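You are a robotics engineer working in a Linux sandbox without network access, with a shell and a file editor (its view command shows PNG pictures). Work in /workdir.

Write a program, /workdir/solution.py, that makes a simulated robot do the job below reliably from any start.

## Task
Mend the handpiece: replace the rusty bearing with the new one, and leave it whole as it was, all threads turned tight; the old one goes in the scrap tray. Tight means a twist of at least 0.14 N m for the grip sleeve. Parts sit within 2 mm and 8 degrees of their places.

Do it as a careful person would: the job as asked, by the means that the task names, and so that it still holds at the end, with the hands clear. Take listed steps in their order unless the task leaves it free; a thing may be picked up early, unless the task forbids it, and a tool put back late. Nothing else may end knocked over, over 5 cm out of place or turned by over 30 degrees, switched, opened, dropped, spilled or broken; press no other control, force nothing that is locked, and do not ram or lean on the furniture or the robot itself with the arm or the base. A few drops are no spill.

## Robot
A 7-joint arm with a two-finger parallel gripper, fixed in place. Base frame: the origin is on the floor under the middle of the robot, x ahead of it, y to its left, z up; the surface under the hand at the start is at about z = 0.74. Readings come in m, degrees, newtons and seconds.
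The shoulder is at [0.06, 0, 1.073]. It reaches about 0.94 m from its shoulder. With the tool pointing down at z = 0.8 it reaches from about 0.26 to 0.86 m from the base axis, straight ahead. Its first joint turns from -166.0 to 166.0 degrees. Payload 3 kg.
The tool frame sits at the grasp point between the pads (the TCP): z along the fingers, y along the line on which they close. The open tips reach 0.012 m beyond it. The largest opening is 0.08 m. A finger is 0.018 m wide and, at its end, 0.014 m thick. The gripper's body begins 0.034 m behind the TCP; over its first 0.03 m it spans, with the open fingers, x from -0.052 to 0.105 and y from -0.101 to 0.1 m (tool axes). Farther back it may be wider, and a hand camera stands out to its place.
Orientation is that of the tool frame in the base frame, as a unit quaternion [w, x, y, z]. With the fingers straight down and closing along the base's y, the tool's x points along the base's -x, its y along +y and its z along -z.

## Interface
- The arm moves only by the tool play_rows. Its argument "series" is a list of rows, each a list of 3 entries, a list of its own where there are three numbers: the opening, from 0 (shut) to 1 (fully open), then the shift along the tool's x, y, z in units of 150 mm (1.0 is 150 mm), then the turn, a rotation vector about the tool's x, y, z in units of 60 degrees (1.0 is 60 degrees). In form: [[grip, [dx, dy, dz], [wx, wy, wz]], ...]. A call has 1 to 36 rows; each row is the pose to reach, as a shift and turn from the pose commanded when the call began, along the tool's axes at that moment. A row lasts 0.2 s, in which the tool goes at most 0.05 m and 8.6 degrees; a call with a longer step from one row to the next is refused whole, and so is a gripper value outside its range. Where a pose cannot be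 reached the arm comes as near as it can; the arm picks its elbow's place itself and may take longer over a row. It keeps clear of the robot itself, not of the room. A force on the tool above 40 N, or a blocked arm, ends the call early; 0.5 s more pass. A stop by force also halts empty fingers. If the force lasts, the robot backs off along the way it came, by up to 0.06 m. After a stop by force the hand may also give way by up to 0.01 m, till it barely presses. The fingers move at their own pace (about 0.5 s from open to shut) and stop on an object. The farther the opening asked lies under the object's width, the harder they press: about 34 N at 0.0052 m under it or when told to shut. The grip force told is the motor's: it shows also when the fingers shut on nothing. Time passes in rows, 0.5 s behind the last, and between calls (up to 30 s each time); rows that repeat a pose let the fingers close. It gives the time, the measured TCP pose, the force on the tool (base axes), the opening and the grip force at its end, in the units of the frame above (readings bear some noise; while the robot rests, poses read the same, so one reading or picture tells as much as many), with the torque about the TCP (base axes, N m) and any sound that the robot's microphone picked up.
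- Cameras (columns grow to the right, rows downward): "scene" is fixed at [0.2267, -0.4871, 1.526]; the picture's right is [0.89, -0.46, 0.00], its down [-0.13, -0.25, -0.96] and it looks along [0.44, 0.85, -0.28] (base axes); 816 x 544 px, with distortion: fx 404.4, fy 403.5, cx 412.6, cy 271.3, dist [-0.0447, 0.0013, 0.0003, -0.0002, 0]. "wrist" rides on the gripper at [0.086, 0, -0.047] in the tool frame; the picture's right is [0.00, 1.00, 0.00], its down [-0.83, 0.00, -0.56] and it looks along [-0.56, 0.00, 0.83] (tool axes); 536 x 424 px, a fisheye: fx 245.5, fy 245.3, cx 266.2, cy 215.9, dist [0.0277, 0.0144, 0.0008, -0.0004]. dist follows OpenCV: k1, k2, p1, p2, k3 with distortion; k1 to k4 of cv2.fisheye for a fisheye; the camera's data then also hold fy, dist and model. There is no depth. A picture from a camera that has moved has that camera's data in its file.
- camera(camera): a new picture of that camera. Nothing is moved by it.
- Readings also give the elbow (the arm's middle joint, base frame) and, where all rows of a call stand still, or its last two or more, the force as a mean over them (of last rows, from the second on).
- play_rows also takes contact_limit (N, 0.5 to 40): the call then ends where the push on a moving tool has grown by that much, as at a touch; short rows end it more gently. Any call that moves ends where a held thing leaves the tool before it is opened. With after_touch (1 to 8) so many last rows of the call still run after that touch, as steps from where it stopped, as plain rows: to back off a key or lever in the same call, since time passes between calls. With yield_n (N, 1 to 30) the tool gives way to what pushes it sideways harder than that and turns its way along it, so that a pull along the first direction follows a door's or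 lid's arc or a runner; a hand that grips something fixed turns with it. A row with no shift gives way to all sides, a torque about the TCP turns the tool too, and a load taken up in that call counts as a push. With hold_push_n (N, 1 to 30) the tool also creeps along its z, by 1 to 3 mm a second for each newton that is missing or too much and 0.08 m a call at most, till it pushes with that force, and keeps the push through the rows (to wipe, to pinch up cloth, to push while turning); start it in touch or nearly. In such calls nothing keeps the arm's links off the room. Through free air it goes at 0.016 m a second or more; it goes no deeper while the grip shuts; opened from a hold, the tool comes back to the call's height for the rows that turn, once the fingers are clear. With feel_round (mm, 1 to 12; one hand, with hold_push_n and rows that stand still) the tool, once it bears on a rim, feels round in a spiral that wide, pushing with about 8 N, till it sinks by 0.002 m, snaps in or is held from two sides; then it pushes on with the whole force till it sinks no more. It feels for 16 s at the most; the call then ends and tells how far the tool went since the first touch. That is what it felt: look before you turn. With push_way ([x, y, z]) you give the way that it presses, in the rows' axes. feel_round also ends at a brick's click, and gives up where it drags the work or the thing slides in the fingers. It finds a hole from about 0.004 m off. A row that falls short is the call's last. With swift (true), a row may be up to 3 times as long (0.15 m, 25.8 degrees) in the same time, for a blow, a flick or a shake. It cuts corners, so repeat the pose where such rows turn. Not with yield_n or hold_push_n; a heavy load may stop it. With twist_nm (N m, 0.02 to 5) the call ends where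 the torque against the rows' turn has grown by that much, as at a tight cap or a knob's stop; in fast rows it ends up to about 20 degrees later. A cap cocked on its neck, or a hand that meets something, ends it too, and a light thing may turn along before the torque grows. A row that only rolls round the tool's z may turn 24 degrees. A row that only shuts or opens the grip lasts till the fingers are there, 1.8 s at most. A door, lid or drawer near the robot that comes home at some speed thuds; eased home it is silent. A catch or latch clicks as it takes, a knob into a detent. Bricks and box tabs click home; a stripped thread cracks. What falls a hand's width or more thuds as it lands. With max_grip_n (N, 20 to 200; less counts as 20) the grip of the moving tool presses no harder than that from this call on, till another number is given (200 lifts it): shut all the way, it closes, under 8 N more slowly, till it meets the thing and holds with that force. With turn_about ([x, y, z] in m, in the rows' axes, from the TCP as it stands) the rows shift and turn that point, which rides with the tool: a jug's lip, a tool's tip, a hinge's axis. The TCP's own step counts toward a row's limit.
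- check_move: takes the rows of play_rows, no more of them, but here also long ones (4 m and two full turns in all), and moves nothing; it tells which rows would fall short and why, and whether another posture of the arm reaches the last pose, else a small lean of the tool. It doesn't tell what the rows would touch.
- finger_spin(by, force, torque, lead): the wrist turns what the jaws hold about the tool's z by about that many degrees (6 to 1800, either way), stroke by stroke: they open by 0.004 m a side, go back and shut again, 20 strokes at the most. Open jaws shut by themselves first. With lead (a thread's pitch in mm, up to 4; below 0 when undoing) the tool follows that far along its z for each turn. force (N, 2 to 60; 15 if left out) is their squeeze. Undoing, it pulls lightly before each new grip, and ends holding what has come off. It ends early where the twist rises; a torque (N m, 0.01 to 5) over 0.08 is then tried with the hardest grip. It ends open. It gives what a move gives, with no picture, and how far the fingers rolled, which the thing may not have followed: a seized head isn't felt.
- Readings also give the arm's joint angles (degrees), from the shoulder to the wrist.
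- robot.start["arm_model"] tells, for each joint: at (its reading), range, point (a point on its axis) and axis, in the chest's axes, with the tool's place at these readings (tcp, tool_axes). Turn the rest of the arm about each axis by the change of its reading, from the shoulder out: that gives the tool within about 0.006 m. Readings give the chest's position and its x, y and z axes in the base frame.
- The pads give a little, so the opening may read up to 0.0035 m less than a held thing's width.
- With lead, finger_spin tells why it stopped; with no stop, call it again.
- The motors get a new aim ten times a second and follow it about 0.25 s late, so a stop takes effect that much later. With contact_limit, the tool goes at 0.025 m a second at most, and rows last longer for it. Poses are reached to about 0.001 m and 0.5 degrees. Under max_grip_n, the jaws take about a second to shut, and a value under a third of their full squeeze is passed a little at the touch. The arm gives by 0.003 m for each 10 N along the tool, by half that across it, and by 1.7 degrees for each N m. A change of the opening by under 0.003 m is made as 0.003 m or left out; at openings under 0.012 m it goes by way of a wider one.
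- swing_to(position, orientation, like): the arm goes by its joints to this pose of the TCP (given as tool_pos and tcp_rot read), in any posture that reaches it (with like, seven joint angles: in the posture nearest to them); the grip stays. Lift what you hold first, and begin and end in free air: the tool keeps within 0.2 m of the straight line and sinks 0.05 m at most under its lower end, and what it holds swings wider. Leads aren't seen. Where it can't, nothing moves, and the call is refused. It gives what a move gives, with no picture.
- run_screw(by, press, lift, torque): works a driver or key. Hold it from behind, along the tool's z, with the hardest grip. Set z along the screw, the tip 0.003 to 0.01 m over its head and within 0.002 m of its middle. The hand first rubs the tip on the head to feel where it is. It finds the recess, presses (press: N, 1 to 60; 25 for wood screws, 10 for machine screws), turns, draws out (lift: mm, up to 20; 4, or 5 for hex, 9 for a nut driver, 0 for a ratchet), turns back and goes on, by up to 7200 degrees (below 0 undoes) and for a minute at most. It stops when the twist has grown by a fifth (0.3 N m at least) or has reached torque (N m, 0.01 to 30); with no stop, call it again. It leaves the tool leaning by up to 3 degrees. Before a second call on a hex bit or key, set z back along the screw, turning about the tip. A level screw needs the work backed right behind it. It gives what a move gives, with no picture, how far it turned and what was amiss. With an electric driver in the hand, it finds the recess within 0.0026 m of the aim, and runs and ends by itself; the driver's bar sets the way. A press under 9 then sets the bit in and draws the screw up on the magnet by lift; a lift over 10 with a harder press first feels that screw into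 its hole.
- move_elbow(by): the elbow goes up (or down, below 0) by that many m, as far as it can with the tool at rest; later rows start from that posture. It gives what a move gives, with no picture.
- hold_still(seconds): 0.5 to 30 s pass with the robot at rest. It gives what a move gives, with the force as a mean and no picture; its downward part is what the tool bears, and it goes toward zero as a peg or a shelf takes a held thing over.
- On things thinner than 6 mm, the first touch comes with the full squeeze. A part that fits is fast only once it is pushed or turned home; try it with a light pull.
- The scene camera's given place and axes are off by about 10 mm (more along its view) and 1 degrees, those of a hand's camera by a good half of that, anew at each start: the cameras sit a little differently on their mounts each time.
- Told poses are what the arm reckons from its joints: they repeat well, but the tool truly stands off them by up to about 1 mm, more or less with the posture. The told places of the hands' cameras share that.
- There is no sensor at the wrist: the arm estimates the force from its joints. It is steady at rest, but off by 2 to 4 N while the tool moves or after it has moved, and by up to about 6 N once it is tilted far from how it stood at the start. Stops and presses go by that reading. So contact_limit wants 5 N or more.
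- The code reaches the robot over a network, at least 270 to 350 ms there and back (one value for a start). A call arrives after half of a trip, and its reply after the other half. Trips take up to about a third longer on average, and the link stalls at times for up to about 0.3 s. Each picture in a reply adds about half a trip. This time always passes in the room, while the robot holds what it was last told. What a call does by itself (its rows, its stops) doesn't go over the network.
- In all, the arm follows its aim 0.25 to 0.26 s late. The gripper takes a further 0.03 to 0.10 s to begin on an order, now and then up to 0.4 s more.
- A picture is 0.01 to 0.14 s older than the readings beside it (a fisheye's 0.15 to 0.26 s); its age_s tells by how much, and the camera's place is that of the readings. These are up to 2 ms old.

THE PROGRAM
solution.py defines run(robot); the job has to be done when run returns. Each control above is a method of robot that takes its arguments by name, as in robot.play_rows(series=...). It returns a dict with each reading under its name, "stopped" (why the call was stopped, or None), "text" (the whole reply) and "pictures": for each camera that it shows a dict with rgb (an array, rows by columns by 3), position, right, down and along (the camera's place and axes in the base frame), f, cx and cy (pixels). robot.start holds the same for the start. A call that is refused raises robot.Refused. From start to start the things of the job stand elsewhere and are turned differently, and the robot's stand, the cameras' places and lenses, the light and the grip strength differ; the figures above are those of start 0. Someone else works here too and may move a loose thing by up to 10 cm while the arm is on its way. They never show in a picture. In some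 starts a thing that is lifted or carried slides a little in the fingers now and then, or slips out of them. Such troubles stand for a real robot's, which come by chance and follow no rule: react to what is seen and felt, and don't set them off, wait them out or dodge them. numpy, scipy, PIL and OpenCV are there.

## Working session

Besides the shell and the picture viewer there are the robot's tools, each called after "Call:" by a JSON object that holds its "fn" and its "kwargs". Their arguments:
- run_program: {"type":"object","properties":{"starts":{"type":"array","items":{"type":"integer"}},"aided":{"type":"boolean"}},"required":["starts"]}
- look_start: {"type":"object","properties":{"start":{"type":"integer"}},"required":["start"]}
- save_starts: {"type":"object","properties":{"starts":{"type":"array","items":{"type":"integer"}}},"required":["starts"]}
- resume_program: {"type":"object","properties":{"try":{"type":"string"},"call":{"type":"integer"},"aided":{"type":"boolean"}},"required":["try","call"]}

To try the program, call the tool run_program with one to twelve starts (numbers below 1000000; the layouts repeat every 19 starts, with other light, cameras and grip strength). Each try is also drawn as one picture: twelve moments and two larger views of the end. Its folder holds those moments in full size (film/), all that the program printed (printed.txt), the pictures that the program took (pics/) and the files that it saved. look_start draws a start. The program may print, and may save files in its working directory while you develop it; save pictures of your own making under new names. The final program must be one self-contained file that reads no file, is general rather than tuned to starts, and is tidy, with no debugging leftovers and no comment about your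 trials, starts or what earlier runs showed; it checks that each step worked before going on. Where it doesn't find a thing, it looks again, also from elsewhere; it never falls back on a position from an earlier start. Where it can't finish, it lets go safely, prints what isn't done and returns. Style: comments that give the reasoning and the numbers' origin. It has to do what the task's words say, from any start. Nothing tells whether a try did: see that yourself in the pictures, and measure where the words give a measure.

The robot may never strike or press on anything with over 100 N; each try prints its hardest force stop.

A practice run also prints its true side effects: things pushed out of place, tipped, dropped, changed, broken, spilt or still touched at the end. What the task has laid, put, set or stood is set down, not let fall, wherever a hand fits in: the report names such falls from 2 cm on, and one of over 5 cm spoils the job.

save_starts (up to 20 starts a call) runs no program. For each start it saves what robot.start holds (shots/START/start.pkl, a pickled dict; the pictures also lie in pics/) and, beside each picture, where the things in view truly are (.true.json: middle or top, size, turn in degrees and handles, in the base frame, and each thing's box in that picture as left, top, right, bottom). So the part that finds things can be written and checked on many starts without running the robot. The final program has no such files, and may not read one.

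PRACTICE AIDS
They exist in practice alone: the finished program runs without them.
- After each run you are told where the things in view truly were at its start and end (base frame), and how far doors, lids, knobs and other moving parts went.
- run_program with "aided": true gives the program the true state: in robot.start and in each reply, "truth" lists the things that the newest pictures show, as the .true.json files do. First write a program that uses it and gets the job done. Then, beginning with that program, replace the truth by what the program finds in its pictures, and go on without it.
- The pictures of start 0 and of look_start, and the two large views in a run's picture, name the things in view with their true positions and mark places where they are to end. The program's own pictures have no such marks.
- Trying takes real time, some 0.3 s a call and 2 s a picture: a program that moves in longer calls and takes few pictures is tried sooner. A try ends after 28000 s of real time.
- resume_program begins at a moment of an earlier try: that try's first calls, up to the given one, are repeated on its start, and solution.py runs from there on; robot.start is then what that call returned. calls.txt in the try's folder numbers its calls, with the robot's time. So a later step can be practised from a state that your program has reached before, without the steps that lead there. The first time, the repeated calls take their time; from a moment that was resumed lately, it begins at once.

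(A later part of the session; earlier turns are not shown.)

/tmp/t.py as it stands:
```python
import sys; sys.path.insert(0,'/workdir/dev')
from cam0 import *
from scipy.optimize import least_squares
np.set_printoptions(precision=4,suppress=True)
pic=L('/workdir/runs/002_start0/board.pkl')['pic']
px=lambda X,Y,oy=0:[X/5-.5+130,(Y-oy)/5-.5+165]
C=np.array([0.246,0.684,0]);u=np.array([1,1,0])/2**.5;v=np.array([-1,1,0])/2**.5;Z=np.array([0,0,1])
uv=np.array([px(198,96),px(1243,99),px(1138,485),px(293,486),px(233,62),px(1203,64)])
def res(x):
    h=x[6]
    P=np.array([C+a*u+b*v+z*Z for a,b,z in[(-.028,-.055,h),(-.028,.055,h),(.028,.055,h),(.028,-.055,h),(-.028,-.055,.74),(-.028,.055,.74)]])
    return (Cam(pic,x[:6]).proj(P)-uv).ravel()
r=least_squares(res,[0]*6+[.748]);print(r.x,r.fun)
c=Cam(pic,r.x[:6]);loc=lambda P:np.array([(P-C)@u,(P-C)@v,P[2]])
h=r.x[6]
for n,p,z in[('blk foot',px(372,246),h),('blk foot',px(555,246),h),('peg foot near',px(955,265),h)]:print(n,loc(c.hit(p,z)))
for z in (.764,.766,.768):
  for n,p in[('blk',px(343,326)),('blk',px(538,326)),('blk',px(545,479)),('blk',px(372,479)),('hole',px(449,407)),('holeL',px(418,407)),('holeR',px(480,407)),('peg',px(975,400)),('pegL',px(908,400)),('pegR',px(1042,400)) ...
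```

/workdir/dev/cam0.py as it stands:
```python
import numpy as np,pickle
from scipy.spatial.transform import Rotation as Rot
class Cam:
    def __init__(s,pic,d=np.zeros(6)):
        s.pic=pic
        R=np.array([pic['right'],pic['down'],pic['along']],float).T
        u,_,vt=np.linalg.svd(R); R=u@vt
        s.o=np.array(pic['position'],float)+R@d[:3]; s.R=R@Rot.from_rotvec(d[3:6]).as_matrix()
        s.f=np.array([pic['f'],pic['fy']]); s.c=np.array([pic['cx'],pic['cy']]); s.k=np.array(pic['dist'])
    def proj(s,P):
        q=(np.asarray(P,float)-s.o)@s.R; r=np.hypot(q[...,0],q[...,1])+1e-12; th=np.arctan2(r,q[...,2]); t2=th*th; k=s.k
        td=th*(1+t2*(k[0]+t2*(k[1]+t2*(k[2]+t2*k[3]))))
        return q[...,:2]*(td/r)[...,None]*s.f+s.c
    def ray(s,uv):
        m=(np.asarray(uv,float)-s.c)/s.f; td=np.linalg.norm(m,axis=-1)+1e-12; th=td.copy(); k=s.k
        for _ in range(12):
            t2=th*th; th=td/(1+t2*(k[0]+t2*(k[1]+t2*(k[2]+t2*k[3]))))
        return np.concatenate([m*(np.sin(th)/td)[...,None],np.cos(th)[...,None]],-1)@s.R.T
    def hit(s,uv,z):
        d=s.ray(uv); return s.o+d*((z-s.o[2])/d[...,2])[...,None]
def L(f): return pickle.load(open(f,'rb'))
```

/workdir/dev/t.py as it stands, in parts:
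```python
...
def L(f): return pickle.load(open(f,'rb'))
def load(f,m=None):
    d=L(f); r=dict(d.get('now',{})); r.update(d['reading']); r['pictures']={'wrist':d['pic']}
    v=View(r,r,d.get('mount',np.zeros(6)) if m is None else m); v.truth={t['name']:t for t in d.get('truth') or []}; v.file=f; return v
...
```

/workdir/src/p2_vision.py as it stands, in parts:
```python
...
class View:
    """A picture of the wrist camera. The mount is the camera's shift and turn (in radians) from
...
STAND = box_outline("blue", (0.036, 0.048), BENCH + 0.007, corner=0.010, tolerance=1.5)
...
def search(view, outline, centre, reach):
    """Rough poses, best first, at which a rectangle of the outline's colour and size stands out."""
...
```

```bash
cd /workdir && cat src/p4_job.py
```

```text
# ----------------------------------------------------------------------------------------- the job

TRAVEL = BENCH + 0.20   # at this TCP height a held sleeve passes well over the spindle
HOVER = 0.045           # the last picture is taken this far above the working height
TOUCH = 6               # N; the force estimate is off by up to 4 N while the arm moves
LEANS = (0, 8, 16, 24, -10, -20)
# Where a blocked part is tried next, in mm ahead and to the left. The fittings' chamfers catch
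# from about 1 mm, and the camera judges ahead less well than sideways.
PROBES = ((0, 0), (1, 0), (-1, 0), (0, 1), (0, -1), (1.8, 0.8), (-1.8, -0.8), (1.8, -0.8),
          (-1.8, 0.8), (0, 2), (0, -2), (3, 0), (-3, 0))
# Off the handpiece a part has a seat: on which thing, how far along it, and its lower end's height.
SEATS = {POLISHER: ("board", HOLE_AT, PLATE_TOP), SLEEVE: ("board", PEG_AT, PLATE_TOP),
         NEW_BEARING: ("holder", PIN_AT, PIN_SEAT), OLD_BEARING: ("tray", 0, TRAY_FLOOR)}
# The height of its lower end on the handpiece. Unscrewed, the sleeve rests on top of its thread.
HOMES = {POLISHER: POLISHER_TOP - POLISHER_LENGTH, SLEEVE: COLLAR_TOP + THREAD_TURNS * THREAD_PITCH,
         NEW_BEARING: BEARING_SEAT, OLD_BEARING: BEARING_SEAT}


class Workplace:
    """Where everything is, and how the hand gets there."""

    def __init__(self, robot):
        self.robot, self.arm = robot, Arm(robot)
        self.mount = np.zeros(6)
        self.home = self.card = None    # poses of the handpiece's axis and of the card
        self.poses = {}                 # of the loose things
        # A part is at "home" on the handpiece, on its "seat", in the "hand" or "astray".
        self.where = {POLISHER: "home", SLEEVE: "home", OLD_BEARING: "home", NEW_BEARING: "seat"}

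    def look(self):
        return View(self.robot.camera(camera="wrist"), self.arm.now, self.mount)

    def beside_home(self, ahead, left, z):
        return placed([ahead, left, z], self.home)

    def survey(self):
        """Find the handpiece, the card and the loose things, and calibrate the camera on them."""
        arm, view = self.arm, View(self.robot.start, self.robot.start, self.mount)
        # Lookouts lie high over everything, on an arc around the robot.
        lookouts = radial(arm.aim) + np.array([0, 40, -40, 80, -80])
        for yaw in [None, *lookouts]:
            if yaw is not None:
                arm.go(at(SHOULDER, 1.15) + 0.42 * heading(yaw), yaw, 0)
                view = self.look()
            for rough in search(view, STAND, view.tcp, 0.6):
                self.home = at(rough, nearest_turn(rough[2], radial(rough), 180))
                arm.go(self.beside_home(-0.03, 0, BENCH + 0.30), self.home[2], 0, FULL_OPENING)
                if self.calibrate():
                    return
        raise Setback("the handpiece was not found")

    def calibrate(self):
        """The camera sits up to 1 cm off its told place. Seen from several sides, the polisher's
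        head, the stand and the plates agree only under the right mount."""
        arm, first = self.arm, self.look()
        rough = search(first, STAND, self.home, 0.05)
        if not rough:
            return False
        stand = locate(first, STAND, at(rough[0], nearest_turn(rough[0][2], self.home[2], 180)), 5)[0]
        head, share = locate(first, head_outline(POLISHER_TOP), stand, 14)
        if share < 0.4:
            return False
        self.home = at(head, stand[2])
        outlines = {"head": head_outline(POLISHER_TOP), "stand": STAND}
        poses = {"head": head, "stand": stand}
        views, sightings = [first], []

        def sight(view, names, slack):
            for name in names:
                pose, share = locate(view, outlines[name], poses[name], slack)
                # A plate that is not about where it was may have been moved, and is left out.
                if share > 0.4 and (name not in LOOSE or distance(pose, poses[name]) < 0.008):
                    yield name, outlines[name], find_edges(view, outlines[name], pose)

        sightings += sight(first, outlines, 0)
        for ahead, left, z, turn in ((0, 0, 0.23, 55), (0, 0, 0.23, -55), (-0.03, -0.11, 0.22, -10),
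                                     (-0.03, 0.10, 0.22, 15), (0, 0, 0.205, 0)):
            arm.go(self.beside_home(ahead, left, BENCH + z), self.home[2] + turn)
            views.append(self.look())
            sightings += sight(views[-1], outlines, 20 if len(views) < 4 else 8)
            self.mount, poses = adjust(sightings, self.mount, poses, "soft_l1")
        for view in views:
            view.remount(self.mount)
        # Now the plates can be told apart by their size, and their sharp edges refine the fit.
        for name in ("board", "holder"):
            if any(self.recognise(name, view) for view in views):
                outlines[name], poses[name] = LOOSE[name], self.poses[name]
        for slack, loss in ((3, "soft_l1"), (0, "cauchy")):
            sightings = [seen for view in views for seen in sight(view, outlines, slack)]
            self.mount, poses = adjust(sightings, self.mount, poses, loss)
        if sum(name == "head" and support(edges, outline, poses[name]) > 0.5
               for name, outline, edges in sightings) < 4:
            self.mount = np.zeros(6)
            return False
        self.home = at(poses["head"], poses["stand"][2])
        self.card = find_card(first, self.home)
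        for name in LOOSE:
            if not any(self.recognise(name, view) for view in views):
                self.hunt(name)
        return True

    def recognise(self, name, view):
        """Look for a loose thing all over one picture."""
        known = self.poses.get(name)
        pose = identify(view, name, *((self.home, 0.4) if known is None else (known, 0.2)))
        if pose is None:
            return False
        if known is not None:
            pose[2] = nearest_turn(pose[2], known[2], 180)
        elif name != "tray":
            # A plate's ends differ by the dark hole in the block or by the bearing's blue seal.
            def mark(end):
                if name == "board":
                    return view.dark_spot(placed([HOLE_AT, 0, BLOCK_TOP], end), 0.0015, 0.0055)
                seal = placed([PIN_AT, 0, PIN_SEAT + BEARING_HEIGHT], end) + circle(0.0065, 0)
                r, _, b = view.colours(seal).mean(axis=0)
                return b / r
            pose = max(pose, pose + [0, 0, 180], key=mark)
        self.poses[name] = pose
        return True

    def lookouts(self):
        """Pictures from high over the work, from several sides."""
        for ahead, left, turn in ((-0.03, 0, 0), (-0.05, -0.16, -20), (-0.05, 0.16, 20),
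                                  (-0.20, 0, 0), (-0.03, -0.10, 60), (-0.03, 0.10, -60)):
            self.travel(self.beside_home(ahead, left, 0), self.home[2] + turn, self.arm.lean,
                        height=BENCH + 0.28)
            yield self.look()

    def hunt(self, name):
        if not any(self.recognise(name, view) for view in self.lookouts()):
            raise Setback(f"the {name} was not found")

    def track(self, name, view):
        """Measure a loose thing again; False if it is not about where it was."""
        pose, share = locate(view, LOOSE[name], self.poses[name])
        if share < 0.35 or distance(pose, self.poses[name]) > 0.005:
            return False
        self.poses[name] = pose
        return True

    def seat(self, part):
        """Where a part's lower end is on its seat."""
        name, along, z = SEATS[part]
        point = placed([along, 0, z], self.poses[name])
        if name == "tray":
            # Of a tray at the end of the arm's reach, the near half is used.
            point -= np.clip(distance(point, SHOULDER) - 0.80, 0, 0.012) * heading(radial(point))
        return point

    def obstacles(self, part, near):
        """Points of all that the hand has to miss near a point, but for the part it deals with."""
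        fitted = {other for other in self.where if self.where[other] == "home" and other is not part}
        points = [post(self.home, SLEEVE_RADIUS, BENCH + 0.04, COLLAR_TOP + 0.005),
                  placed(box_outline("blue", (0.027, 0.027), BENCH + 0.042, 0).points, self.home),
                  post(self.beside_home(0, -0.04, 0), 0.012, BENCH + 0.015, BENCH + 0.04)]    # knob
        if distance(near, self.home) > 0.01:
            points.append(post(self.home, SLEEVE_RADIUS if SLEEVE in fitted else BEARING_RADIUS,
                               COLLAR_TOP, POLISHER_TOP if POLISHER in fitted else SPINDLE_TOP))
        if self.card is not None:
            up, across = np.mgrid[0:CARD_LENGTH:0.01, -CARD_WIDTH / 2 - 0.02:CARD_WIDTH / 2 + 0.021:0.01]
            slope = np.radians(CARD_LEAN)
            face = np.stack([up * np.sin(slope) - 0.005, across, BENCH + up * np.cos(slope)], axis=-1)
            points.append(placed(face.reshape(-1, 3), self.card))
        if "tray" in self.poses:
            points.append(placed(box_outline("red", (0.053, 0.038), TRAY_RIM, 0).points, self.poses["tray"]))
        sleeve_top = PLATE_TOP + SLEEVE_LENGTH if self.where[SLEEVE] == "seat" else PEG_TOP
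        block_top = PLATE_TOP + POLISHER_LENGTH if self.where[POLISHER] == "seat" else BLOCK_TOP
        for name, along, radius, top in (("board", PEG_AT, SLEEVE_RADIUS, sleeve_top),
                                         ("board", HOLE_AT, 0.012, block_top),
                                         ("holder", PIN_AT, 0.007, PEG_TOP), ("holder", -PIN_AT, 0.007, PEG_TOP)):
            if name in self.poses and distance(near, placed([along, 0, 0], self.poses[name])) > 0.005:
                points.append(post(placed([along, 0, 0], self.poses[name]), radius, PLATE_TOP, top))
        points = np.vstack(points)
        return points[np.linalg.norm(points[:, :2] - near[:2], axis=1) < 0.25]

    def stance(self, part, point, leans):
        """The best (cost, yaw, lean) for working at a point, straight down from above. The hand
        likes to face the bench upright, to keep 12 mm clear and to stay short of full stretch."""
        obstacles, choices = self.obstacles(part, point), []
        column = [at(point, z) for z in np.linspace(point[2], max(point[2], TRAVEL), 4)]
        for lean in leans:
            # The last joint allows yaws from 119 degrees right of the radial to 209 left of it.
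            for yaw in self.home[2] + np.arange(-150, 241, 10):
                if -105 < yaw - radial(point) < 195:
                    axes = tool_axes(yaw, lean)
                    room = min(clearance(p, axes, part.opening, obstacles) for p in column)
                    stretch = max(wrist_reach(p, axes) for p in column)
                    cost = (abs(yaw - self.home[2]) / 100 + abs(lean) / 8
                            + 600 * max(0, 0.012 - room) + 1000 * max(0, stretch - 0.706))
                    choices.append((cost, yaw, lean))
        return min(choices)

    def travel(self, point, yaw, lean, opening=None, height=TRAVEL):
        """Up, and over to above a point; higher than usual where the card is in the way."""
        arm = self.arm
        obstacles = self.obstacles(arm.load, (arm.aim + at(point, 0)) / 2)
        for z in (height, BENCH + 0.26, BENCH + 0.32):
            z = max(z, height)
            way = np.linspace(np.r_[at(arm.aim, z), arm.yaw, arm.lean], np.r_[at(point, z), yaw, lean], 12)
            if all(clearance(p[:3], tool_axes(*p[3:]), arm.opening, obstacles) > 0.01 for p in way):
                break
        if arm.aim[2] < z - 0.002:
            arm.to_height(z, step=0.025)
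        arm.go(at(point, z), yaw, lean, opening, step=0.03 if arm.load else 0.04)

    def approach(self, part, leans):
        """Hover over a part's seat, which someone may have moved meanwhile, and measure it anew.
        Gives the pictures from travel height and from close by."""
        arm, name = self.arm, SEATS[part][0]
        for _ in range(6):
            target = self.seat(part) + part.hang * UP
            _, yaw, lean = self.stance(part, target, leans)
            self.travel(target, yaw, lean, None if arm.load else part.opening)
            view, planned = self.look(), dict(self.poses)
            for other in LOOSE:
                plain = view.sees(placed(LOOSE[other].points, self.poses[other])).mean() > 0.7
                if (plain or other == name) and not self.track(other, view):
                    if not self.recognise(other, view) and other == name:
                        self.hunt(name)
            if distance(arm.aim, target) > 0.005 or any(
                    distance(planned[other], self.poses[other]) > 0.005 for other in LOOSE):
                continue
            arm.go(self.seat(part) + (part.hang + HOVER) * UP, step=0.03)
            close = self.look()
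            if self.track(name, close):
                return view, close
        raise Setback(f"the {name} could not be measured")

    def over_home(self, part, leans):
        arm = self.arm
        _, yaw, lean = self.stance(part, at(self.home, HOMES[part] + part.hang), leans)
        self.travel(self.home, yaw, lean, None if arm.load else part.opening)

    def is_at(self, part, foot, view):
        """Does the picture show a part standing with its lower end at a point?"""
        if part is POLISHER:
            return view.shows("green", foot + circle(0.0065, POLISHER_LENGTH - 0.001)).mean() > 0.5
        if part is SLEEVE:
            tops = bench_grid(foot, 0.003, foot[2] + SLEEVE_LENGTH, 0.0015).reshape(-1, 3)
            return max(view.dark_spot(top, 0.003, 0.0063) for top in tops) > 0.45    # its hole
        colour = "blue" if part is NEW_BEARING else "rust"
        return view.shows(colour, foot + circle(0.0065, BEARING_HEIGHT)).mean() > 0.25

    def is_seated(self, part, view):
        if part is not OLD_BEARING:
            return self.is_at(part, self.seat(part), view)
        floor = np.stack(np.broadcast_arrays(np.arange(-0.046, 0.047, 0.001)[:, None],
                                             np.arange(-0.031, 0.032, 0.001), TRAY_FLOOR + 0.005), axis=-1)
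        # Seen from above, the bearing takes the red out of some 200 of these square millimetres.
        red, green, _ = view.colours(placed(floor, self.poses["tray"])).T
        return 80 < np.sum(red - green < np.median(red - green) / 2) < 500

    def is_home(self, part, view):
        if part is SLEEVE:
            # It is there if it hides the bearing.
            return not any(self.is_at(bearing, at(self.home, BEARING_SEAT), view)
                           for bearing in (OLD_BEARING, NEW_BEARING))
        # A polisher that is not pushed home stands higher.
        return any(self.is_at(part, at(self.home, HOMES[part] + up), view)
                   for up in ((0, 0.005, 0.01) if part is POLISHER else (0,)))


class Repair(Workplace):
    """The steps of the job. Each is checked, and tried again from what is then seen."""

    def __init__(self, robot):
        super().__init__(robot)
        self.screwed = True
        self.offset = 0.0       # how far ahead of the TCP the held part's axis is
        self.tip = np.zeros(3)  # and how far its lower end is off that axis, ahead and to the left

    def bring(self, part, goals):
        """Move a part to the first of the goals, until it is found at one of them."""
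        for _ in range(6):
            if self.where[part] in goals:
                return
            try:
                if self.where[part] != "hand":
                    self.take(part, goals[0])
                put = self.fit if goals[0] == "home" else self.scrap if part is OLD_BEARING else self.park
                put(part)
            except Setback as setback:
                print(f"{part.name}: {setback}")
                if not self.arm.load:
                    self.arm.go(opening=max(self.arm.opening, part.opening))
                    self.where[part] = self.whereabouts(part)
        if self.where[part] not in goals:
            raise Setback(f"the {part.name} could not be moved")

    def whereabouts(self, part):
        self.where[part] = "astray"
        self.over_home(part, (0,))
        if self.is_home(part, self.look()):
            return "home"
        return "seat" if self.is_seated(part, self.approach(part, LEANS)[0]) else "astray"

    def shared_lean(self, part):
        """A part stays upright only if it is set down with the lean with which it was picked up."""
        ends = at(self.home, HOMES[part] + part.hang), self.seat(part) + part.hang * UP
        return min(LEANS, key=lambda lean: sum(self.stance(part, end, (lean,))[0] for end in ends))

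    def close_on(self, part, point):
        """Come down around a part that stands at a point, and grip it."""
        arm = self.arm
        if not arm.go(point, step=0.005, touch=TOUCH + 2) and not arm.go(point, step=0.003, touch=TOUCH + 2):
            raise Setback(f"the fingers met something beside the {part.name}")
        arm.grip(part)
        self.where[part] = "hand"
        self.offset, self.tip = (point - arm.position) @ heading(arm.yaw), np.zeros(3)

    def take(self, part, goal):
        if self.where[part] == "astray":
            raise Setback("it lies astray")
        lean = 0 if part is OLD_BEARING else self.shared_lean(part)
        if self.where[part] == "home":
            self.take_off(part, lean)
        else:
            self.pick_up(part, lean)

    def take_off(self, part, lean):
        """Take a part off the handpiece."""
        arm, grip = self.arm, at(self.home, HOMES[part] + part.hang)
        self.over_home(part, (0,) if part is SLEEVE and self.screwed else (lean,))
        view = self.look()
        if part is POLISHER:
            grip[2] -= min(0, head_sag(view, at(self.home, POLISHER_TOP)))
        elif part is SLEEVE and self.screwed:
            self.unscrew()
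        elif not self.is_home(part, view):
            raise Setback("it is not on the handpiece")
        if arm.load and abs(lean) > 1:
            # The sleeve is unscrewed upright, and then gripped anew with the lean.
            arm.go(grip - 0.004 * UP, step=0.003, touch=TOUCH)
            arm.release(part.opening)
            self.over_home(part, (lean,))
        if not arm.load:
            arm.go(grip + 0.015 * UP, step=0.02)
            self.close_on(part, grip)
        # Straight up and slowly, until the part is off the spindle.
        arm.go(at(self.home, SPINDLE_TOP + part.hang + 0.008), step=0.004 if part is POLISHER else 0.008)

    def unscrew(self):
        """Turn the sleeve back until a light pull lifts it; ends holding it."""
        arm = self.arm
        arm.go(at(self.home, SPINDLE_TOP), step=0.02)
        arm.go(at(self.home, COLLAR_TOP + SLEEVE.hang), step=0.005, touch=TOUCH + 2)
        # One call manages a little less than the three turns.
        for turn in (950, 250, 250, 250, 400, 400, 950):
            arm.spin(by=-turn, force=60, lead=-1000 * THREAD_PITCH)
            if turn < 950 and arm.try_grip(SLEEVE):
                start = arm.position[2]
                if arm.to_height(start + 0.008, step=0.002, touch=TOUCH + 2) and arm.position[2] > start + 0.006:
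                    self.screwed, self.where[SLEEVE] = False, "hand"
                    self.offset, self.tip = (at(self.home, 0) - arm.position) @ heading(arm.yaw), np.zeros(3)
                    return
                arm.release(SLEEVE.opening)
            arm.go(at(self.home, HOMES[SLEEVE] + SLEEVE.hang), opening=SLEEVE.opening, step=0.005, touch=TOUCH + 2)
        raise Setback("it did not come off its thread")

    def pick_up(self, part, lean):
        """Take a part from its seat."""
        arm, name = self.arm, SEATS[part][0]
        if not any(self.is_seated(part, view) for view in self.approach(part, (lean,))):
            raise Setback(f"it is not on the {name}")
        foot = self.seat(part)
        self.close_on(part, foot + part.hang * UP)
        arm.to_height(foot[2] + part.hang + 0.012, step=0.003)
        # A part that jams takes the light plate along; then it is set back and gripped anew.
        if not self.track(name, self.look()) and not self.recognise(name, self.look()):
            arm.to_height(foot[2] + part.hang - 0.002, step=0.003, touch=TOUCH)
            arm.release(part.opening)
            raise Setback(f"the {name} came along")
        arm.to_height(foot[2] + part.hang + HOVER, step=0.008)

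    def hang(self, part, view):
        """How far below the TCP the held part now ends; it may have slid in the fingers."""
        foot = view.tcp + self.offset * heading(view.yaw) - part.hang * UP
        if part is POLISHER:
            return part.hang + head_sag(view, foot + POLISHER_LENGTH * UP)
        return part.hang + (sleeve_sag(view, foot) if part is SLEEVE else 0)

    def measure_tip(self, *views):
        """The polisher can hang crooked by a few degrees, which is millimetres at its tip. Its
        shank is faint against some backgrounds, so only what two pictures agree on is believed."""
        tips = [np.zeros(3)]
        for view in views:
            head = view.tcp + self.offset * heading(view.yaw)
            head[2] += POLISHER.hang - self.hang(POLISHER, view)
            tips.append(turned(shank_tip(view, head), -view.yaw))
        self.tip = np.median(tips, axis=0)

    def look_from_above(self):
        self.arm.to_height(max(self.arm.aim[2], TRAVEL), step=0.025)
        return self.look()

    def insert(self, part, foot, mouth, hang, force=TOUCH):
        """Lower the held part until its lower end, which enters at the height of the mouth, is at
        the foot. Where it is blocked, it is tried again a little aside."""
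        arm = self.arm
        # How well its height is known; a bearing's slide in the fingers is not measured.
        play = {POLISHER: 0.004, SLEEVE: 0.006}.get(part, 0.010)
        level = mouth + hang + play
        for probe in PROBES:
            axis = foot + turned([probe[0] / 1000 - self.offset, probe[1] / 1000, 0], arm.yaw)
            entry = axis - turned(self.tip, arm.yaw)
            arm.go(at(entry, level), step=0.01)
            # The polisher's tip goes in first; then the hand comes over it and so sets it upright.
            if part is POLISHER and not arm.go(at(entry, mouth + hang - 0.005), step=0.002, touch=TOUCH + 2):
                arm.to_height(level, step=0.005)
                continue
            # A touch may be no more than a chamfer that guides the part, so it is followed up.
            for _ in range(4):
                before = arm.position[2]
                arm.go(at(axis, foot[2] + hang - 0.007), step=0.004, touch=force)
                short = arm.position[2] - foot[2] - hang
                if short < -0.005:
                    arm.to_height(mouth + hang + play, step=0.005)
                    raise Setback("there was nothing under it")
                if short < play:
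                    return
                if before - arm.position[2] < 0.001:
                    break
            level = mouth + hang + play if part is POLISHER else arm.position[2] + 0.004
            arm.to_height(level, step=0.005)
        arm.to_height(mouth + hang + play, step=0.005)
        raise Setback("it would not go into its place")

    def park(self, part):
        """Stand the held polisher or sleeve on the parts board."""
        arm = self.arm
        before = self.look_from_above()
        after, close = self.approach(part, (arm.lean,))
        if part is POLISHER:
            self.measure_tip(before, after)
        foot = self.seat(part)
        self.insert(part, foot, BLOCK_TOP if part is POLISHER else PEG_TOP, self.hang(part, close))
        arm.release(part.opening)
        arm.to_height(foot[2] + part.hang + HOVER + 0.02, step=0.015)
        view = self.look()
        self.track("board", view)
        if not self.is_seated(part, view):
            raise Setback("it did not stay on the board")
        self.where[part] = "seat"

    def scrap(self, part):
        """Lay the held bearing on the tray's floor. It need not stay level."""
        arm = self.arm
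        self.approach(part, LEANS)
        foot = self.seat(part)
        arm.go(foot + 0.025 * UP, step=0.02)
        arm.go(foot + (FINGERTIP - 0.006) * UP, step=0.003, touch=TOUCH)
        # Just off the floor, or the opening fingers would drag the tray along.
        arm.to_height(arm.position[2] + 0.0015)
        arm.release(part.opening)
        # So light a part can cling to a pad; then the fingers close on it again.
        arm.to_height(arm.aim[2] + 0.02, step=0.01)
        if arm.try_grip(part):
            raise Setback("it clung to a finger")
        if not self.is_seated(part, self.look_from_above()):
            raise Setback("it did not stay in the tray")
        self.where[part] = "seat"

    def fit(self, part):
        """Put the held part on the handpiece."""
        arm, foot = self.arm, at(self.home, HOMES[part])
        before = self.look_from_above() if part is POLISHER else None
        self.over_home(part, (arm.lean,))
        after = self.look()
        if part is POLISHER:
            self.measure_tip(before, after)
        hang = self.hang(part, after)
        # The polisher has to pass the chuck's catch, which takes up to 20 N.
        self.insert(part, foot, SPINDLE_TOP, hang, 26 if part is POLISHER else TOUCH)
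        arm.release(part.opening)
        self.over_home(part, (0,))
        if not self.is_home(part, self.look()):
            raise Setback("it did not stay on the handpiece")
        self.where[part] = "home"

    def tighten(self):
        """Run the sleeve down its thread, and turn it tight."""
        arm = self.arm
        self.over_home(SLEEVE, (0,))
        arm.go(at(self.home, SPINDLE_TOP), step=0.02)
        arm.go(at(self.home, HOMES[SLEEVE] + SLEEVE.hang), step=0.005, touch=TOUCH + 2)
        self.screwed = True
        for _ in range(6):
            reason = arm.spin(by=1200, force=30, lead=1000 * THREAD_PITCH, torque=0.22)
            if "twist" in reason and collar_gap(self.look(), self.home) < 0.001:
                break
        else:
            raise Setback("the grip sleeve did not run down its thread")
        # The arm's torque estimate is off by some 0.1 N m. So the sleeve is also turned under the
        # hardest grip until the pads slip on it, which takes about 0.3 N m.
        for _ in range(2):
            arm.go(at(self.home, COLLAR_TOP + SLEEVE.hang + 0.001), self.home[2] + 20, 0, SLEEVE.opening)
            arm.grip(SLEEVE)
            arm.go(yaw=arm.yaw - 40)
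            arm.release(SLEEVE.opening)

    def press_polisher(self):
        """See that the polisher's head is as low as it was, and press it down if not."""
        arm = self.arm
        for force in (25, 32, 39, None):
            self.over_home(POLISHER, (0,))
            if head_sag(self.look(), at(self.home, POLISHER_TOP)) > -0.0015:
                return
            if force:
                arm.go(at(self.home, TRAVEL), opening=0)
                arm.to_height(POLISHER_TOP + FINGERTIP - 0.012, step=0.003, touch=force)
                arm.to_height(TRAVEL)
        raise Setback("the polisher stands too high")

    def steps(self):
        return (("find the handpiece", self.survey),
                ("pull the polisher", lambda: self.bring(POLISHER, ("seat", "astray"))),
                ("take off the grip sleeve", lambda: self.bring(SLEEVE, ("seat", "astray"))),
                ("scrap the rusty bearing", lambda: self.bring(OLD_BEARING, ("seat",))),
                ("fit the new bearing", lambda: self.bring(NEW_BEARING, ("home",))),
                ("put on the grip sleeve", lambda: self.bring(SLEEVE, ("home",))),
                ("tighten the grip sleeve", self.tighten),
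                ("put in the polisher", lambda: self.bring(POLISHER, ("home",))),
                ("press the polisher home", self.press_polisher))

    def withdraw(self):
        self.arm.to_height(max(self.arm.aim[2], BENCH + 0.28))


def run(robot):
    repair = Repair(robot)
    steps = repair.steps()
    for number, (name, step) in enumerate(steps):
        try:
            step()
        except (Setback, robot.Refused) as reason:
            print(f"Stopped: {reason}. Not done: " + "; ".join(name for name, _ in steps[number:]) + ".")
            break
    else:
        print("The handpiece is mended.")
    repair.withdraw()
```

```bash
cd /workdir && dev/build.sh && cat dev/debug.py dev/x3.py dev/t.py dev/v.py dev/ed.py dev/lg.sh
```

```text
1129 solution.py


# ---- development logging only
import pickle as _pk, sys as _sys, traceback as _tb
_LOG=open('log.txt','w'); _K=[0]
def _log(*a): print(*a,file=_LOG,flush=True)
def _who():
    f=_sys._getframe(2); n=[]
    while f:
        if f.f_code.co_name not in('<genexpr>','<lambda>','run','_plain_run','go','look','to_height','call','<module>','wrapped') and 'self' in f.f_locals: n.append(f.f_code.co_name)
        f=f.f_back
    return '/'.join(n[::-1][-3:])
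class _Robot:
    def __init__(s,r): s.r=r; s.start=r.start; s.Refused=r.Refused; s.job=None
    def __getattr__(s,name):
        def call(**kw):
            out=getattr(s.r,name)(**kw); w=_who()
            if name=='camera':
                s.truth=out.get('truth'); j=s.job; tag='%03d_%s'%(_K[0],w.replace('/','-')); _K[0]+=1
                _pk.dump(dict(pic=out['pictures']['wrist'],reading={k:v for k,v in j.arm.now.items() if k not in('pictures','truth')},truth=out.get('truth'),mount=j.mount,home=j.home,poses=dict(j.poses),card=j.card),open(tag+'.pkl','wb'))
                _log('   pic',tag,[(t['name'][:6],t.get('centre'),t.get('tilt')) for t in out.get('truth') or [] if j.arm.load and j.arm.load.name in t['name']] or '')
            elif name!='check_move':
                R=quaternion_axes(out['tcp_rot'])
                _log('%6.1f'%out['t'],w,name[:4],np.round(out['tool_pos'],4).tolist(),'y%.0f l%.0f'%(bearing_of(R[:,1])-90,np.degrees(np.arcsin(np.hypot(*R[:2,2])))),'F',out['ft_force'],'T',out['ft_torque'][2],'w',out['width'],out['gripper_force'],'J3 %.0f'%out['joint angles'][2],kw.get('contact_limit',''),(out['stopped'] or '').replace('the force on the tool changed by as much as was asked','touch').replace('stopped in ','')[:60],[x for x in out['text'].split('\n') if x.startswith(('heard','fingers rolled'))] or '')
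            return out
        return call
def _trace(owner,name,fmt=lambda r:r):
    f=owner[name] if isinstance(owner,dict) else getattr(owner,name)
    def wrapped(*a,**k):
        r=f(*a,**k)
        with np.printoptions(precision=4,suppress=True): _log('     >',name,[getattr(x,'name',x) for x in a if isinstance(x,(str,Part))],fmt(r))
        return r
    if isinstance(owner,dict): owner[name]=wrapped
    else: setattr(owner,name,wrapped)
for _n in('head_sag','sleeve_sag','shank_tip','collar_gap','find_card','identify'): _trace(globals(),_n)
for _n in('shared_lean','is_home','is_seated','whereabouts'): _trace(Repair,_n)
_tr=Workplace.track
def _track(self,name,view):
    old=self.poses[name].copy(); r=_tr(self,name,view)
    if not r or distance(old,self.poses[name])>0.0015: _log('     > track',name,r,np.round(old,4),np.round(locate(view,LOOSE[name],old)[0],4),round(locate(view,LOOSE[name],old)[1],2))
    return r
Workplace.track=_track
_st=Workplace.stance
def _stance(self,part,point,leans):
    r=_st(self,part,point,leans)
    if _sys._getframe(1).f_code.co_name!='<genexpr>': _log('     > stance',part.name,np.round(point,4),np.round(r,2))
    return r
Workplace.stance=_stance
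_init=Workplace.__init__
def _init2(self,robot): _init(self,robot); robot.job=self
Workplace.__init__=_init2
_plain_run=run
def run(robot):
    r=_Robot(robot)
    try: _plain_run(r)
    except Exception: print(_tb.format_exc()[-1500:])
    _log('mount',np.round(r.job.mount*1e3,1),'home',r.job.home,r.job.poses)

# ---- dev: drop every part somewhere on its way, then photograph
def _plain_run(robot):
    rng=np.random.default_rng(int(abs(robot.start['pictures']['wrist']['f'])*1e3)%100000)
    j=Repair(robot); j.survey(); arm=j.arm
    for part in (POLISHER,SLEEVE,OLD_BEARING,NEW_BEARING):
        j.take(part,'seat'); arm.to_height(TRAVEL)
        goal=at(j.home if part is NEW_BEARING else j.seat(part),TRAVEL)
        a=np.r_[arm.aim,arm.yaw,arm.lean]; b=np.r_[goal,arm.yaw,arm.lean]; n=int(distance(a,b)/0.03)+1
        rows=[arm.row(p) for p in np.linspace(a,b,n+1)[1:]]+[arm.row(b)]; k=rng.integers(1,n+1)
        for r in rows[k:]: r[0]=0.6
        arm.now=robot.play_rows(series=rows); arm.load=None; arm.trust_reading(); arm.opening=0.048; j.where[part]='astray'
    T={}
    for v in j.lookouts():
        for t in robot.truth or []: T[t['name']]=t
    for part in (POLISHER,SLEEVE,OLD_BEARING,NEW_BEARING):
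        t=[t for n,t in T.items() if part.name in n]
        if not t: print(part.name,'unseen'); continue
        t=t[0]; c=np.array(t['centre']); print(part.name,np.round(turned(c-at(j.home,BENCH),-j.home[2]),3),t['tilt'])
        if c[2]<0.7 or distance(c,SHOULDER)>0.8: continue
        for turn in (0,60):
            try: j.travel(c,j.home[2]+turn,0,height=TRAVEL); j.look()
            except Setback as e: print(e)
import sys,glob,pickle,json,time
exec(open('/workdir/src/p1_head.py').read()+open('/workdir/src/p2_vision.py').read())
np.set_printoptions(precision=2,suppress=True,linewidth=220)
def L(f): return pickle.load(open(f,'rb'))
def load(f,m=None):
    d=L(f); r=dict(d.get('now',{})); r.update(d['reading']); r['pictures']={'wrist':d['pic']}
    v=View(r,r,d.get('mount',np.zeros(6)) if m is None else m); v.truth={t['name']:t for t in d.get('truth') or []}; v.file=f; return v
def tpose(t): return np.array([*(t.get('centre') or t['top'])[:2],t['yaw']])
def show(v,obs=(),out=None,sc=3):
    im=np.clip(v.rgb*[135,135,102],0,255).astype(np.uint8)[:,:,::-1]; im=cv2.resize(im,None,fx=sc,fy=sc,interpolation=cv2.INTER_CUBIC)
    for uv,col in obs:
        for p in np.reshape(uv,(-1,2)): cv2.circle(im,tuple(int(x) for x in (p+.5)*sc*16-8),16,col,-1,cv2.LINE_AA,4)
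    if out: cv2.imwrite(out,im[::-1,::-1])
    return im
# v.py cols scale x0,y0,x1,y1 run:k,k,k ...   -> /tmp/m.png (rotated so that ahead is up)
exec(open('/workdir/dev/t.py').read())
cols,sc=int(sys.argv[1]),float(sys.argv[2]); x0,y0,x1,y1=map(int,sys.argv[3].split(','))
ims=[]
for a in sys.argv[4:]:
    r,ks=a.split(':')
    for k in ks.split(','):
        v=load(glob.glob(f'/workdir/runs/{r}/{int(k):03d}_*.pkl')[0]); im=show(v,sc=1)[::-1,::-1][y0:y1,x0:x1]
        im=cv2.resize(np.ascontiguousarray(im),None,fx=sc,fy=sc,interpolation=cv2.INTER_CUBIC); cv2.putText(im,r[4:]+':'+k,(3,14),0,0.5,(0,255,255),1); ims.append(im)
while len(ims)%cols: ims.append(ims[0]*0)
cv2.imwrite('/tmp/m.png',np.vstack([np.hstack(ims[i:i+cols]) for i in range(0,len(ims),cols)]))
class F:
    def __init__(f,name): f.p='/workdir/src/'+name; f.s=open(f.p).read()
    def rep(f,a,b):
        assert f.s.count(a)==1,(f.s.count(a),a)
        f.s=f.s.replace(a,b); return f
    def between(f,a,b,new):
        assert f.s.count(a)==1,(f.s.count(a),a)
        i=f.s.index(a); j=f.s.index(b,i) if b else len(f.s); f.s=f.s[:i]+new+f.s[j:]; return f
    def __enter__(f): return f
    def __exit__(f,t,*a):
        if t is None: open(f.p,'w').write(f.s)
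#!/bin/bash
# lg.sh run from_pattern n_before n_after
f=/workdir/runs/$1/log.txt; n=$(grep -n -m1 -- "$2" $f | cut -d: -f1); sed -n "$((n>$3?n-$3:1)),$((n+$4))p" $f | sed 's/ play / /; s/, /,/g; s/  */ /g' | cut -c1-170
```

Call:
{"fn": "run_program", "kwargs": {"starts": [103,106,110,111]}}

```text
start 103: the program ran to its end; ended at 421 s after 149 calls; force stops 0; side effects: none; picture: runs/021_start103/film.png
truly, at the start (base frame, m): grip sleeve middle [0.43, 0.571, 0.853], turned -45.0 degrees; rubber polisher middle [0.43, 0.571, 0.892], turned -45.0 degrees; scrap tray top [0.597, 0.523, 0.744], turned -45.0 degrees; parts board middle [0.317, 0.684, 0.754], turned -45.0 degrees
truly, at the end (base frame, m): grip sleeve middle [0.43, 0.571, 0.853], turned 140.0 degrees; rubber polisher middle [0.43, 0.571, 0.892], turned -45.0 degrees; rusty bearing middle [0.598, 0.522, 0.747], turned -45.0 degrees; scrap tray top [0.598, 0.523, 0.744], turned -45.0 degrees; parts board middle [0.317, 0.684, 0.754], turned -45.0 degrees; scrap tray middle [0.598, 0.523, 0.751], turned -45.0 degrees; bearing holder middle [0.551, 0.435, 0.753], turned -53.0 degrees; leaflet middle [0.626, 0.804, 0.873], turned -59.0 degrees
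The handpiece is mended.

start 106: the program ran to its end; ended at 414 s after 149 calls; force stops 0; side effects: none; picture: runs/021_start106/film.png
truly, at the start (base frame, m): new bearing middle [0.633, 0.531, 0.765], turned -8.0 degrees; grip sleeve middle [0.465, 0.607, 0.853], turned -45.0 degrees; rubber polisher middle [0.465, 0.607, 0.892], turned -45.0 degrees; scrap tray top [0.38, 0.452, 0.744], turned -48.0 degrees; scrap tray middle [0.38, 0.452, 0.751], turned -48.0 degrees
truly, at the end (base frame, m): grip sleeve middle [0.465, 0.607, 0.853], turned 140.0 degrees; rubber polisher middle [0.465, 0.607, 0.892], turned -45.0 degrees; rusty bearing middle [0.38, 0.451, 0.747], turned -45.0 degrees; scrap tray top [0.381, 0.452, 0.744], turned -48.0 degrees; parts board middle [0.352, 0.72, 0.754], turned -45.0 degrees; scrap tray middle [0.381, 0.452, 0.751], turned -48.0 degrees; bearing holder middle [0.657, 0.528, 0.753], turned -8.0 degrees; leaflet middle [0.711, 0.767, 0.873], turned -40.0 degrees
The handpiece is mended.

start 110: the program ran to its end; ended at 6 s after 2 calls; force stops 0; side effects: none; picture: runs/021_start110/film.png
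truly, at the start (base frame, m): grip sleeve middle [0.465, 0.536, 0.853], turned -45.0 degrees; rubber polisher middle [0.465, 0.536, 0.892], turned -45.0 degrees; scrap tray top [0.589, 0.556, 0.744], turned -57.0 degrees
truly, at the end (base frame, m): new bearing middle [0.452, 0.451, 0.765], turned -30.0 degrees; grip sleeve middle [0.465, 0.536, 0.853], turned -45.0 degrees; rubber polisher middle [0.465, 0.536, 0.892], turned -45.0 degrees; scrap tray top [0.589, 0.556, 0.744], turned -57.0 degrees
Stopped: the arm fell short of a pose. Not done: find the handpiece; pull the polisher; take off the grip sleeve; scrap the rusty bearing; fit the new bearing; put on the grip sleeve; tighten the grip sleeve; put in the polisher; press the polisher home.

start 111: the program ran to its end; ended at 414 s after 149 calls; force stops 0; side effects: none; picture: runs/021_start111/film.png
truly, at the start (base frame, m): new bearing middle [0.53, 0.475, 0.765], turned -38.0 degrees; grip sleeve middle [0.501, 0.571, 0.853], turned -45.0 degrees; rubber polisher middle [0.501, 0.571, 0.892], turned -45.0 degrees; scrap tray top [0.631, 0.532, 0.744], turned -55.0 degrees; bearing holder middle [0.549, 0.46, 0.753], turned -38.0 degrees; parts board middle [0.387, 0.684, 0.754], turned -45.0 degrees
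truly, at the end (base frame, m): grip sleeve middle [0.501, 0.571, 0.853], turned 134.0 degrees; rubber polisher middle [0.501, 0.572, 0.892], turned -45.0 degrees; rusty bearing middle [0.632, 0.533, 0.747], turned -65.0 degrees; scrap tray top [0.631, 0.532, 0.744], turned -55.0 degrees; bearing holder middle [0.549, 0.46, 0.753], turned -38.0 degrees; scrap tray middle [0.631, 0.532, 0.751], turned -55.0 degrees; parts board middle [0.388, 0.684, 0.754], turned -45.0 degrees; leaflet middle [0.663, 0.802, 0.873], turned -42.0 degrees
The handpiece is mended.
```

```bash
cd /workdir && ls runs/021_start110 runs/021_start110/* && cat runs/021_start110/calls.txt | cut -c1-1500
```

```text
runs/021_start110/calls.txt
runs/021_start110/film.png
runs/021_start110/printed.txt
runs/021_start110/solution.py

runs/021_start110:
calls.txt
film
film.png
pics
printed.txt
solution.py

runs/021_start110/film:
00_0s.png
01_0s.png
02_0s.png
03_6s.png
04_6s.png
05_6s.png
06_6s.png
07_6s.png
08_6s.png
09_6s.png
10_6s.png
11_6s.png

runs/021_start110/pics:
000_scene.json
000_scene.png
000_wrist.json
000_wrist.png
1 4.7 s play_rows
2 5.9 s play_rows
```

View /workdir/runs/021_start110/film.png

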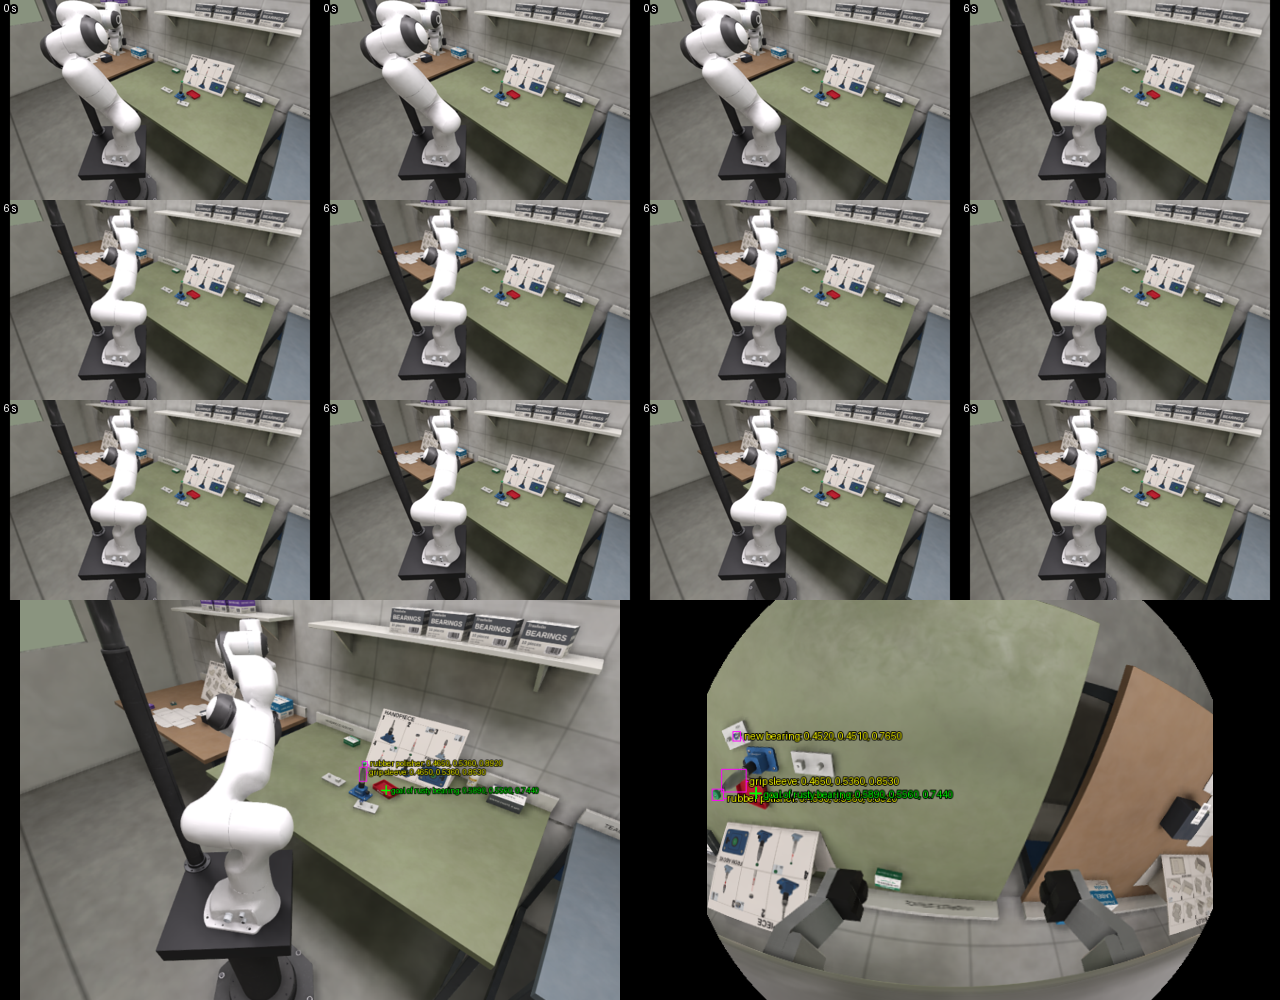

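Call:
{"fn": "save_starts", "kwargs": {"starts": [110]}}

```text
shots/110: start.pkl, pics/000_scene.true.json, pics/000_wrist.true.json
```

```bash
cd /workdir && cat > /tmp/a.py <<'E'
exec(open('/workdir/dev/t.py').read())
for f in sorted(glob.glob('/workdir/shots/*/start.pkl'),key=lambda f:int(f.split('/')[-2])):
    s=L(f); v=View(s,s,np.zeros(6))
    T=json.load(open(f.replace('start.pkl','pics/000_wrist.true.json')))
    T=T if isinstance(T,list) else T.get('things',T)
    t=[x for x in T if 'sleeve' in x['name']]
    print(f.split('/')[-2],np.round(v.tcp,2),t and t[0].get('centre'),[np.round(p,2).tolist() for p in search(v,STAND,v.tcp,0.6)])
E
python3 /tmp/a.py
```

```text
0 [0.22 0.5  1.09] [0.359, 0.571, 0.853] [[0.36, 0.58, 45.0]]
1 [0.13 0.46 1.11] [0.43, 0.501, 0.853] [[0.43, 0.5, 45.0]]
2 [0.36 0.33 1.19] [0.808, 0.05, 0.853] [[0.81, 0.06, 175.0]]
3 [0.18 0.45 1.1 ] [0.395, 0.607, 0.853] [[0.4, 0.61, 45.0]]
4 [0.   0.41 1.17] [0.395, 0.677, 0.853] [[0.39, 0.68, 40.0]]
5 [0.44 0.17 1.18] [0.359, 0.571, 0.853] [[0.34, 0.57, 45.0]]
6 [0.34 0.3  1.18] [0.501, 0.571, 0.853] [[0.5, 0.58, 45.0]]
7 [ 0.49 -0.15  1.11] [0.608, 0.0, 0.853] [[0.61, -0.0, 0.0]]
8 [0.39 0.24 1.14] [0.43, 0.571, 0.853] [[0.42, 0.57, 45.0]]
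9 [0.37 0.17 1.1 ] [0.465, 0.536, 0.853] [[0.47, 0.54, 45.0]]
10 [0.24 0.38 1.17] [0.465, 0.607, 0.853] [[0.47, 0.61, 45.0]]
11 [0.49 0.13 1.14] [0.465, 0.607, 0.853] [[0.46, 0.61, 50.0]]
12 [0.18 0.34 1.1 ] [0.43, 0.571, 0.853] [[0.42, 0.56, 40.0]]
13 [ 0.43 -0.04  1.18] [0.608, 0.0, 0.853] [[0.61, 0.0, 175.0]]
14 [0.31 0.34 1.11] [0.501, 0.501, 0.853] [[0.5, 0.5, 50.0]]
15 [0.27 0.35 1.15] [0.465, 0.536, 0.853] [[0.47, 0.54, 50.0]]
16 [0.41 0.26 1.18] [0.501, 0.571, 0.853] [[0.49, 0.57, 40.0]]
17 [0.27 0.41 1.15] [0.395, 0.536, 0.853] [[0.39, 0.53, 45.0]]
18 [0.39 0.29 1.19] [0.43, 0.642, 0.853] [[0.43, 0.64, 45.0]]
110 [-0.    0.48  1.19] [0.465, 0.536, 0.853] [[0.05, 1.14, 120.0], [0.45, 0.53, 55.0]]
```

View /workdir/runs/021_start110/pics/000_wrist.png

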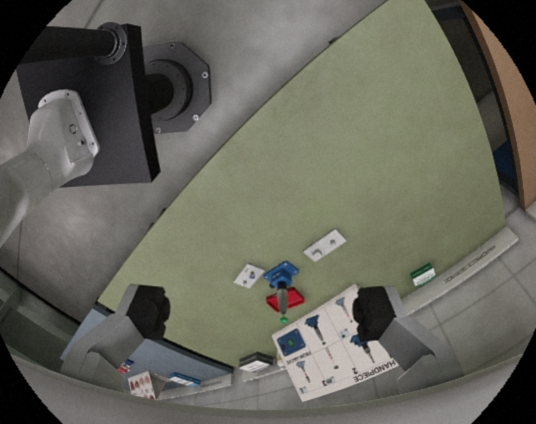

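Call:
{"fn": "save_starts", "kwargs": {"starts": [200,201,202,203,204,205,206,207,208,209,210,211,212,213,214,215,216,217,218,219]}}

```text
shots/200: start.pkl, pics/000_scene.true.json, pics/000_wrist.true.json
shots/201: start.pkl, pics/000_scene.true.json, pics/000_wrist.true.json
shots/202: start.pkl, pics/000_scene.true.json, pics/000_wrist.true.json
shots/203: start.pkl, pics/000_scene.true.json, pics/000_wrist.true.json
shots/204: start.pkl, pics/000_scene.true.json, pics/000_wrist.true.json
shots/205: start.pkl, pics/000_scene.true.json, pics/000_wrist.true.json
shots/206: start.pkl, pics/000_scene.true.json, pics/000_wrist.true.json
shots/207: start.pkl, pics/000_scene.true.json, pics/000_wrist.true.json
shots/208: start.pkl, pics/000_scene.true.json, pics/000_wrist.true.json
shots/209: start.pkl, pics/000_scene.true.json, pics/000_wrist.true.json
shots/210: start.pkl, pics/000_scene.true.json, pics/000_wrist.true.json
shots/211: start.pkl, pics/000_scene.true.json, pics/000_wrist.true.json
shots/212: start.pkl, pics/000_scene.true.json, pics/000_wrist.true.json
shots/213: start.pkl, pics/000_scene.true.json, pics/000_wrist.true.json
shots/214: start.pkl, pics/000_scene.true.json, pics/000_wrist.true.json
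shots/215: start.pkl, pics/000_scene.true.json, pics/000_wrist.true.json
shots/216: start.pkl, pics/000_scene.true.json, pics/000_wrist.true.json
shots/217: start.pkl, pics/000_scene.true.json, pics/000_wrist.true.json
shots/218: start.pkl, pics/000_scene.true.json, pics/000_wrist.true.json
shots/219: start.pkl, pics/000_scene.true.json, pics/000_wrist.true.json
```

Call:
{"fn": "save_starts", "kwargs": {"starts": [220,221,222,223,224,225,226,227,228,229,230,231,232,233,234,235,236,237,238,239]}}

```text
shots/220: start.pkl, pics/000_scene.true.json, pics/000_wrist.true.json
shots/221: start.pkl, pics/000_scene.true.json, pics/000_wrist.true.json
shots/222: start.pkl, pics/000_scene.true.json, pics/000_wrist.true.json
shots/223: start.pkl, pics/000_scene.true.json, pics/000_wrist.true.json
shots/224: start.pkl, pics/000_scene.true.json, pics/000_wrist.true.json
shots/225: start.pkl, pics/000_scene.true.json, pics/000_wrist.true.json
shots/226: start.pkl, pics/000_scene.true.json, pics/000_wrist.true.json
shots/227: start.pkl, pics/000_scene.true.json, pics/000_wrist.true.json
shots/228: start.pkl, pics/000_scene.true.json, pics/000_wrist.true.json
shots/229: start.pkl, pics/000_scene.true.json, pics/000_wrist.true.json
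shots/230: start.pkl, pics/000_scene.true.json, pics/000_wrist.true.json
shots/231: start.pkl, pics/000_scene.true.json, pics/000_wrist.true.json
shots/232: start.pkl, pics/000_scene.true.json, pics/000_wrist.true.json
shots/233: start.pkl, pics/000_scene.true.json, pics/000_wrist.true.json
shots/234: start.pkl, pics/000_scene.true.json, pics/000_wrist.true.json
shots/235: start.pkl, pics/000_scene.true.json, pics/000_wrist.true.json
shots/236: start.pkl, pics/000_scene.true.json, pics/000_wrist.true.json
shots/237: start.pkl, pics/000_scene.true.json, pics/000_wrist.true.json
shots/238: start.pkl, pics/000_scene.true.json, pics/000_wrist.true.json
shots/239: start.pkl, pics/000_scene.true.json, pics/000_wrist.true.json
```

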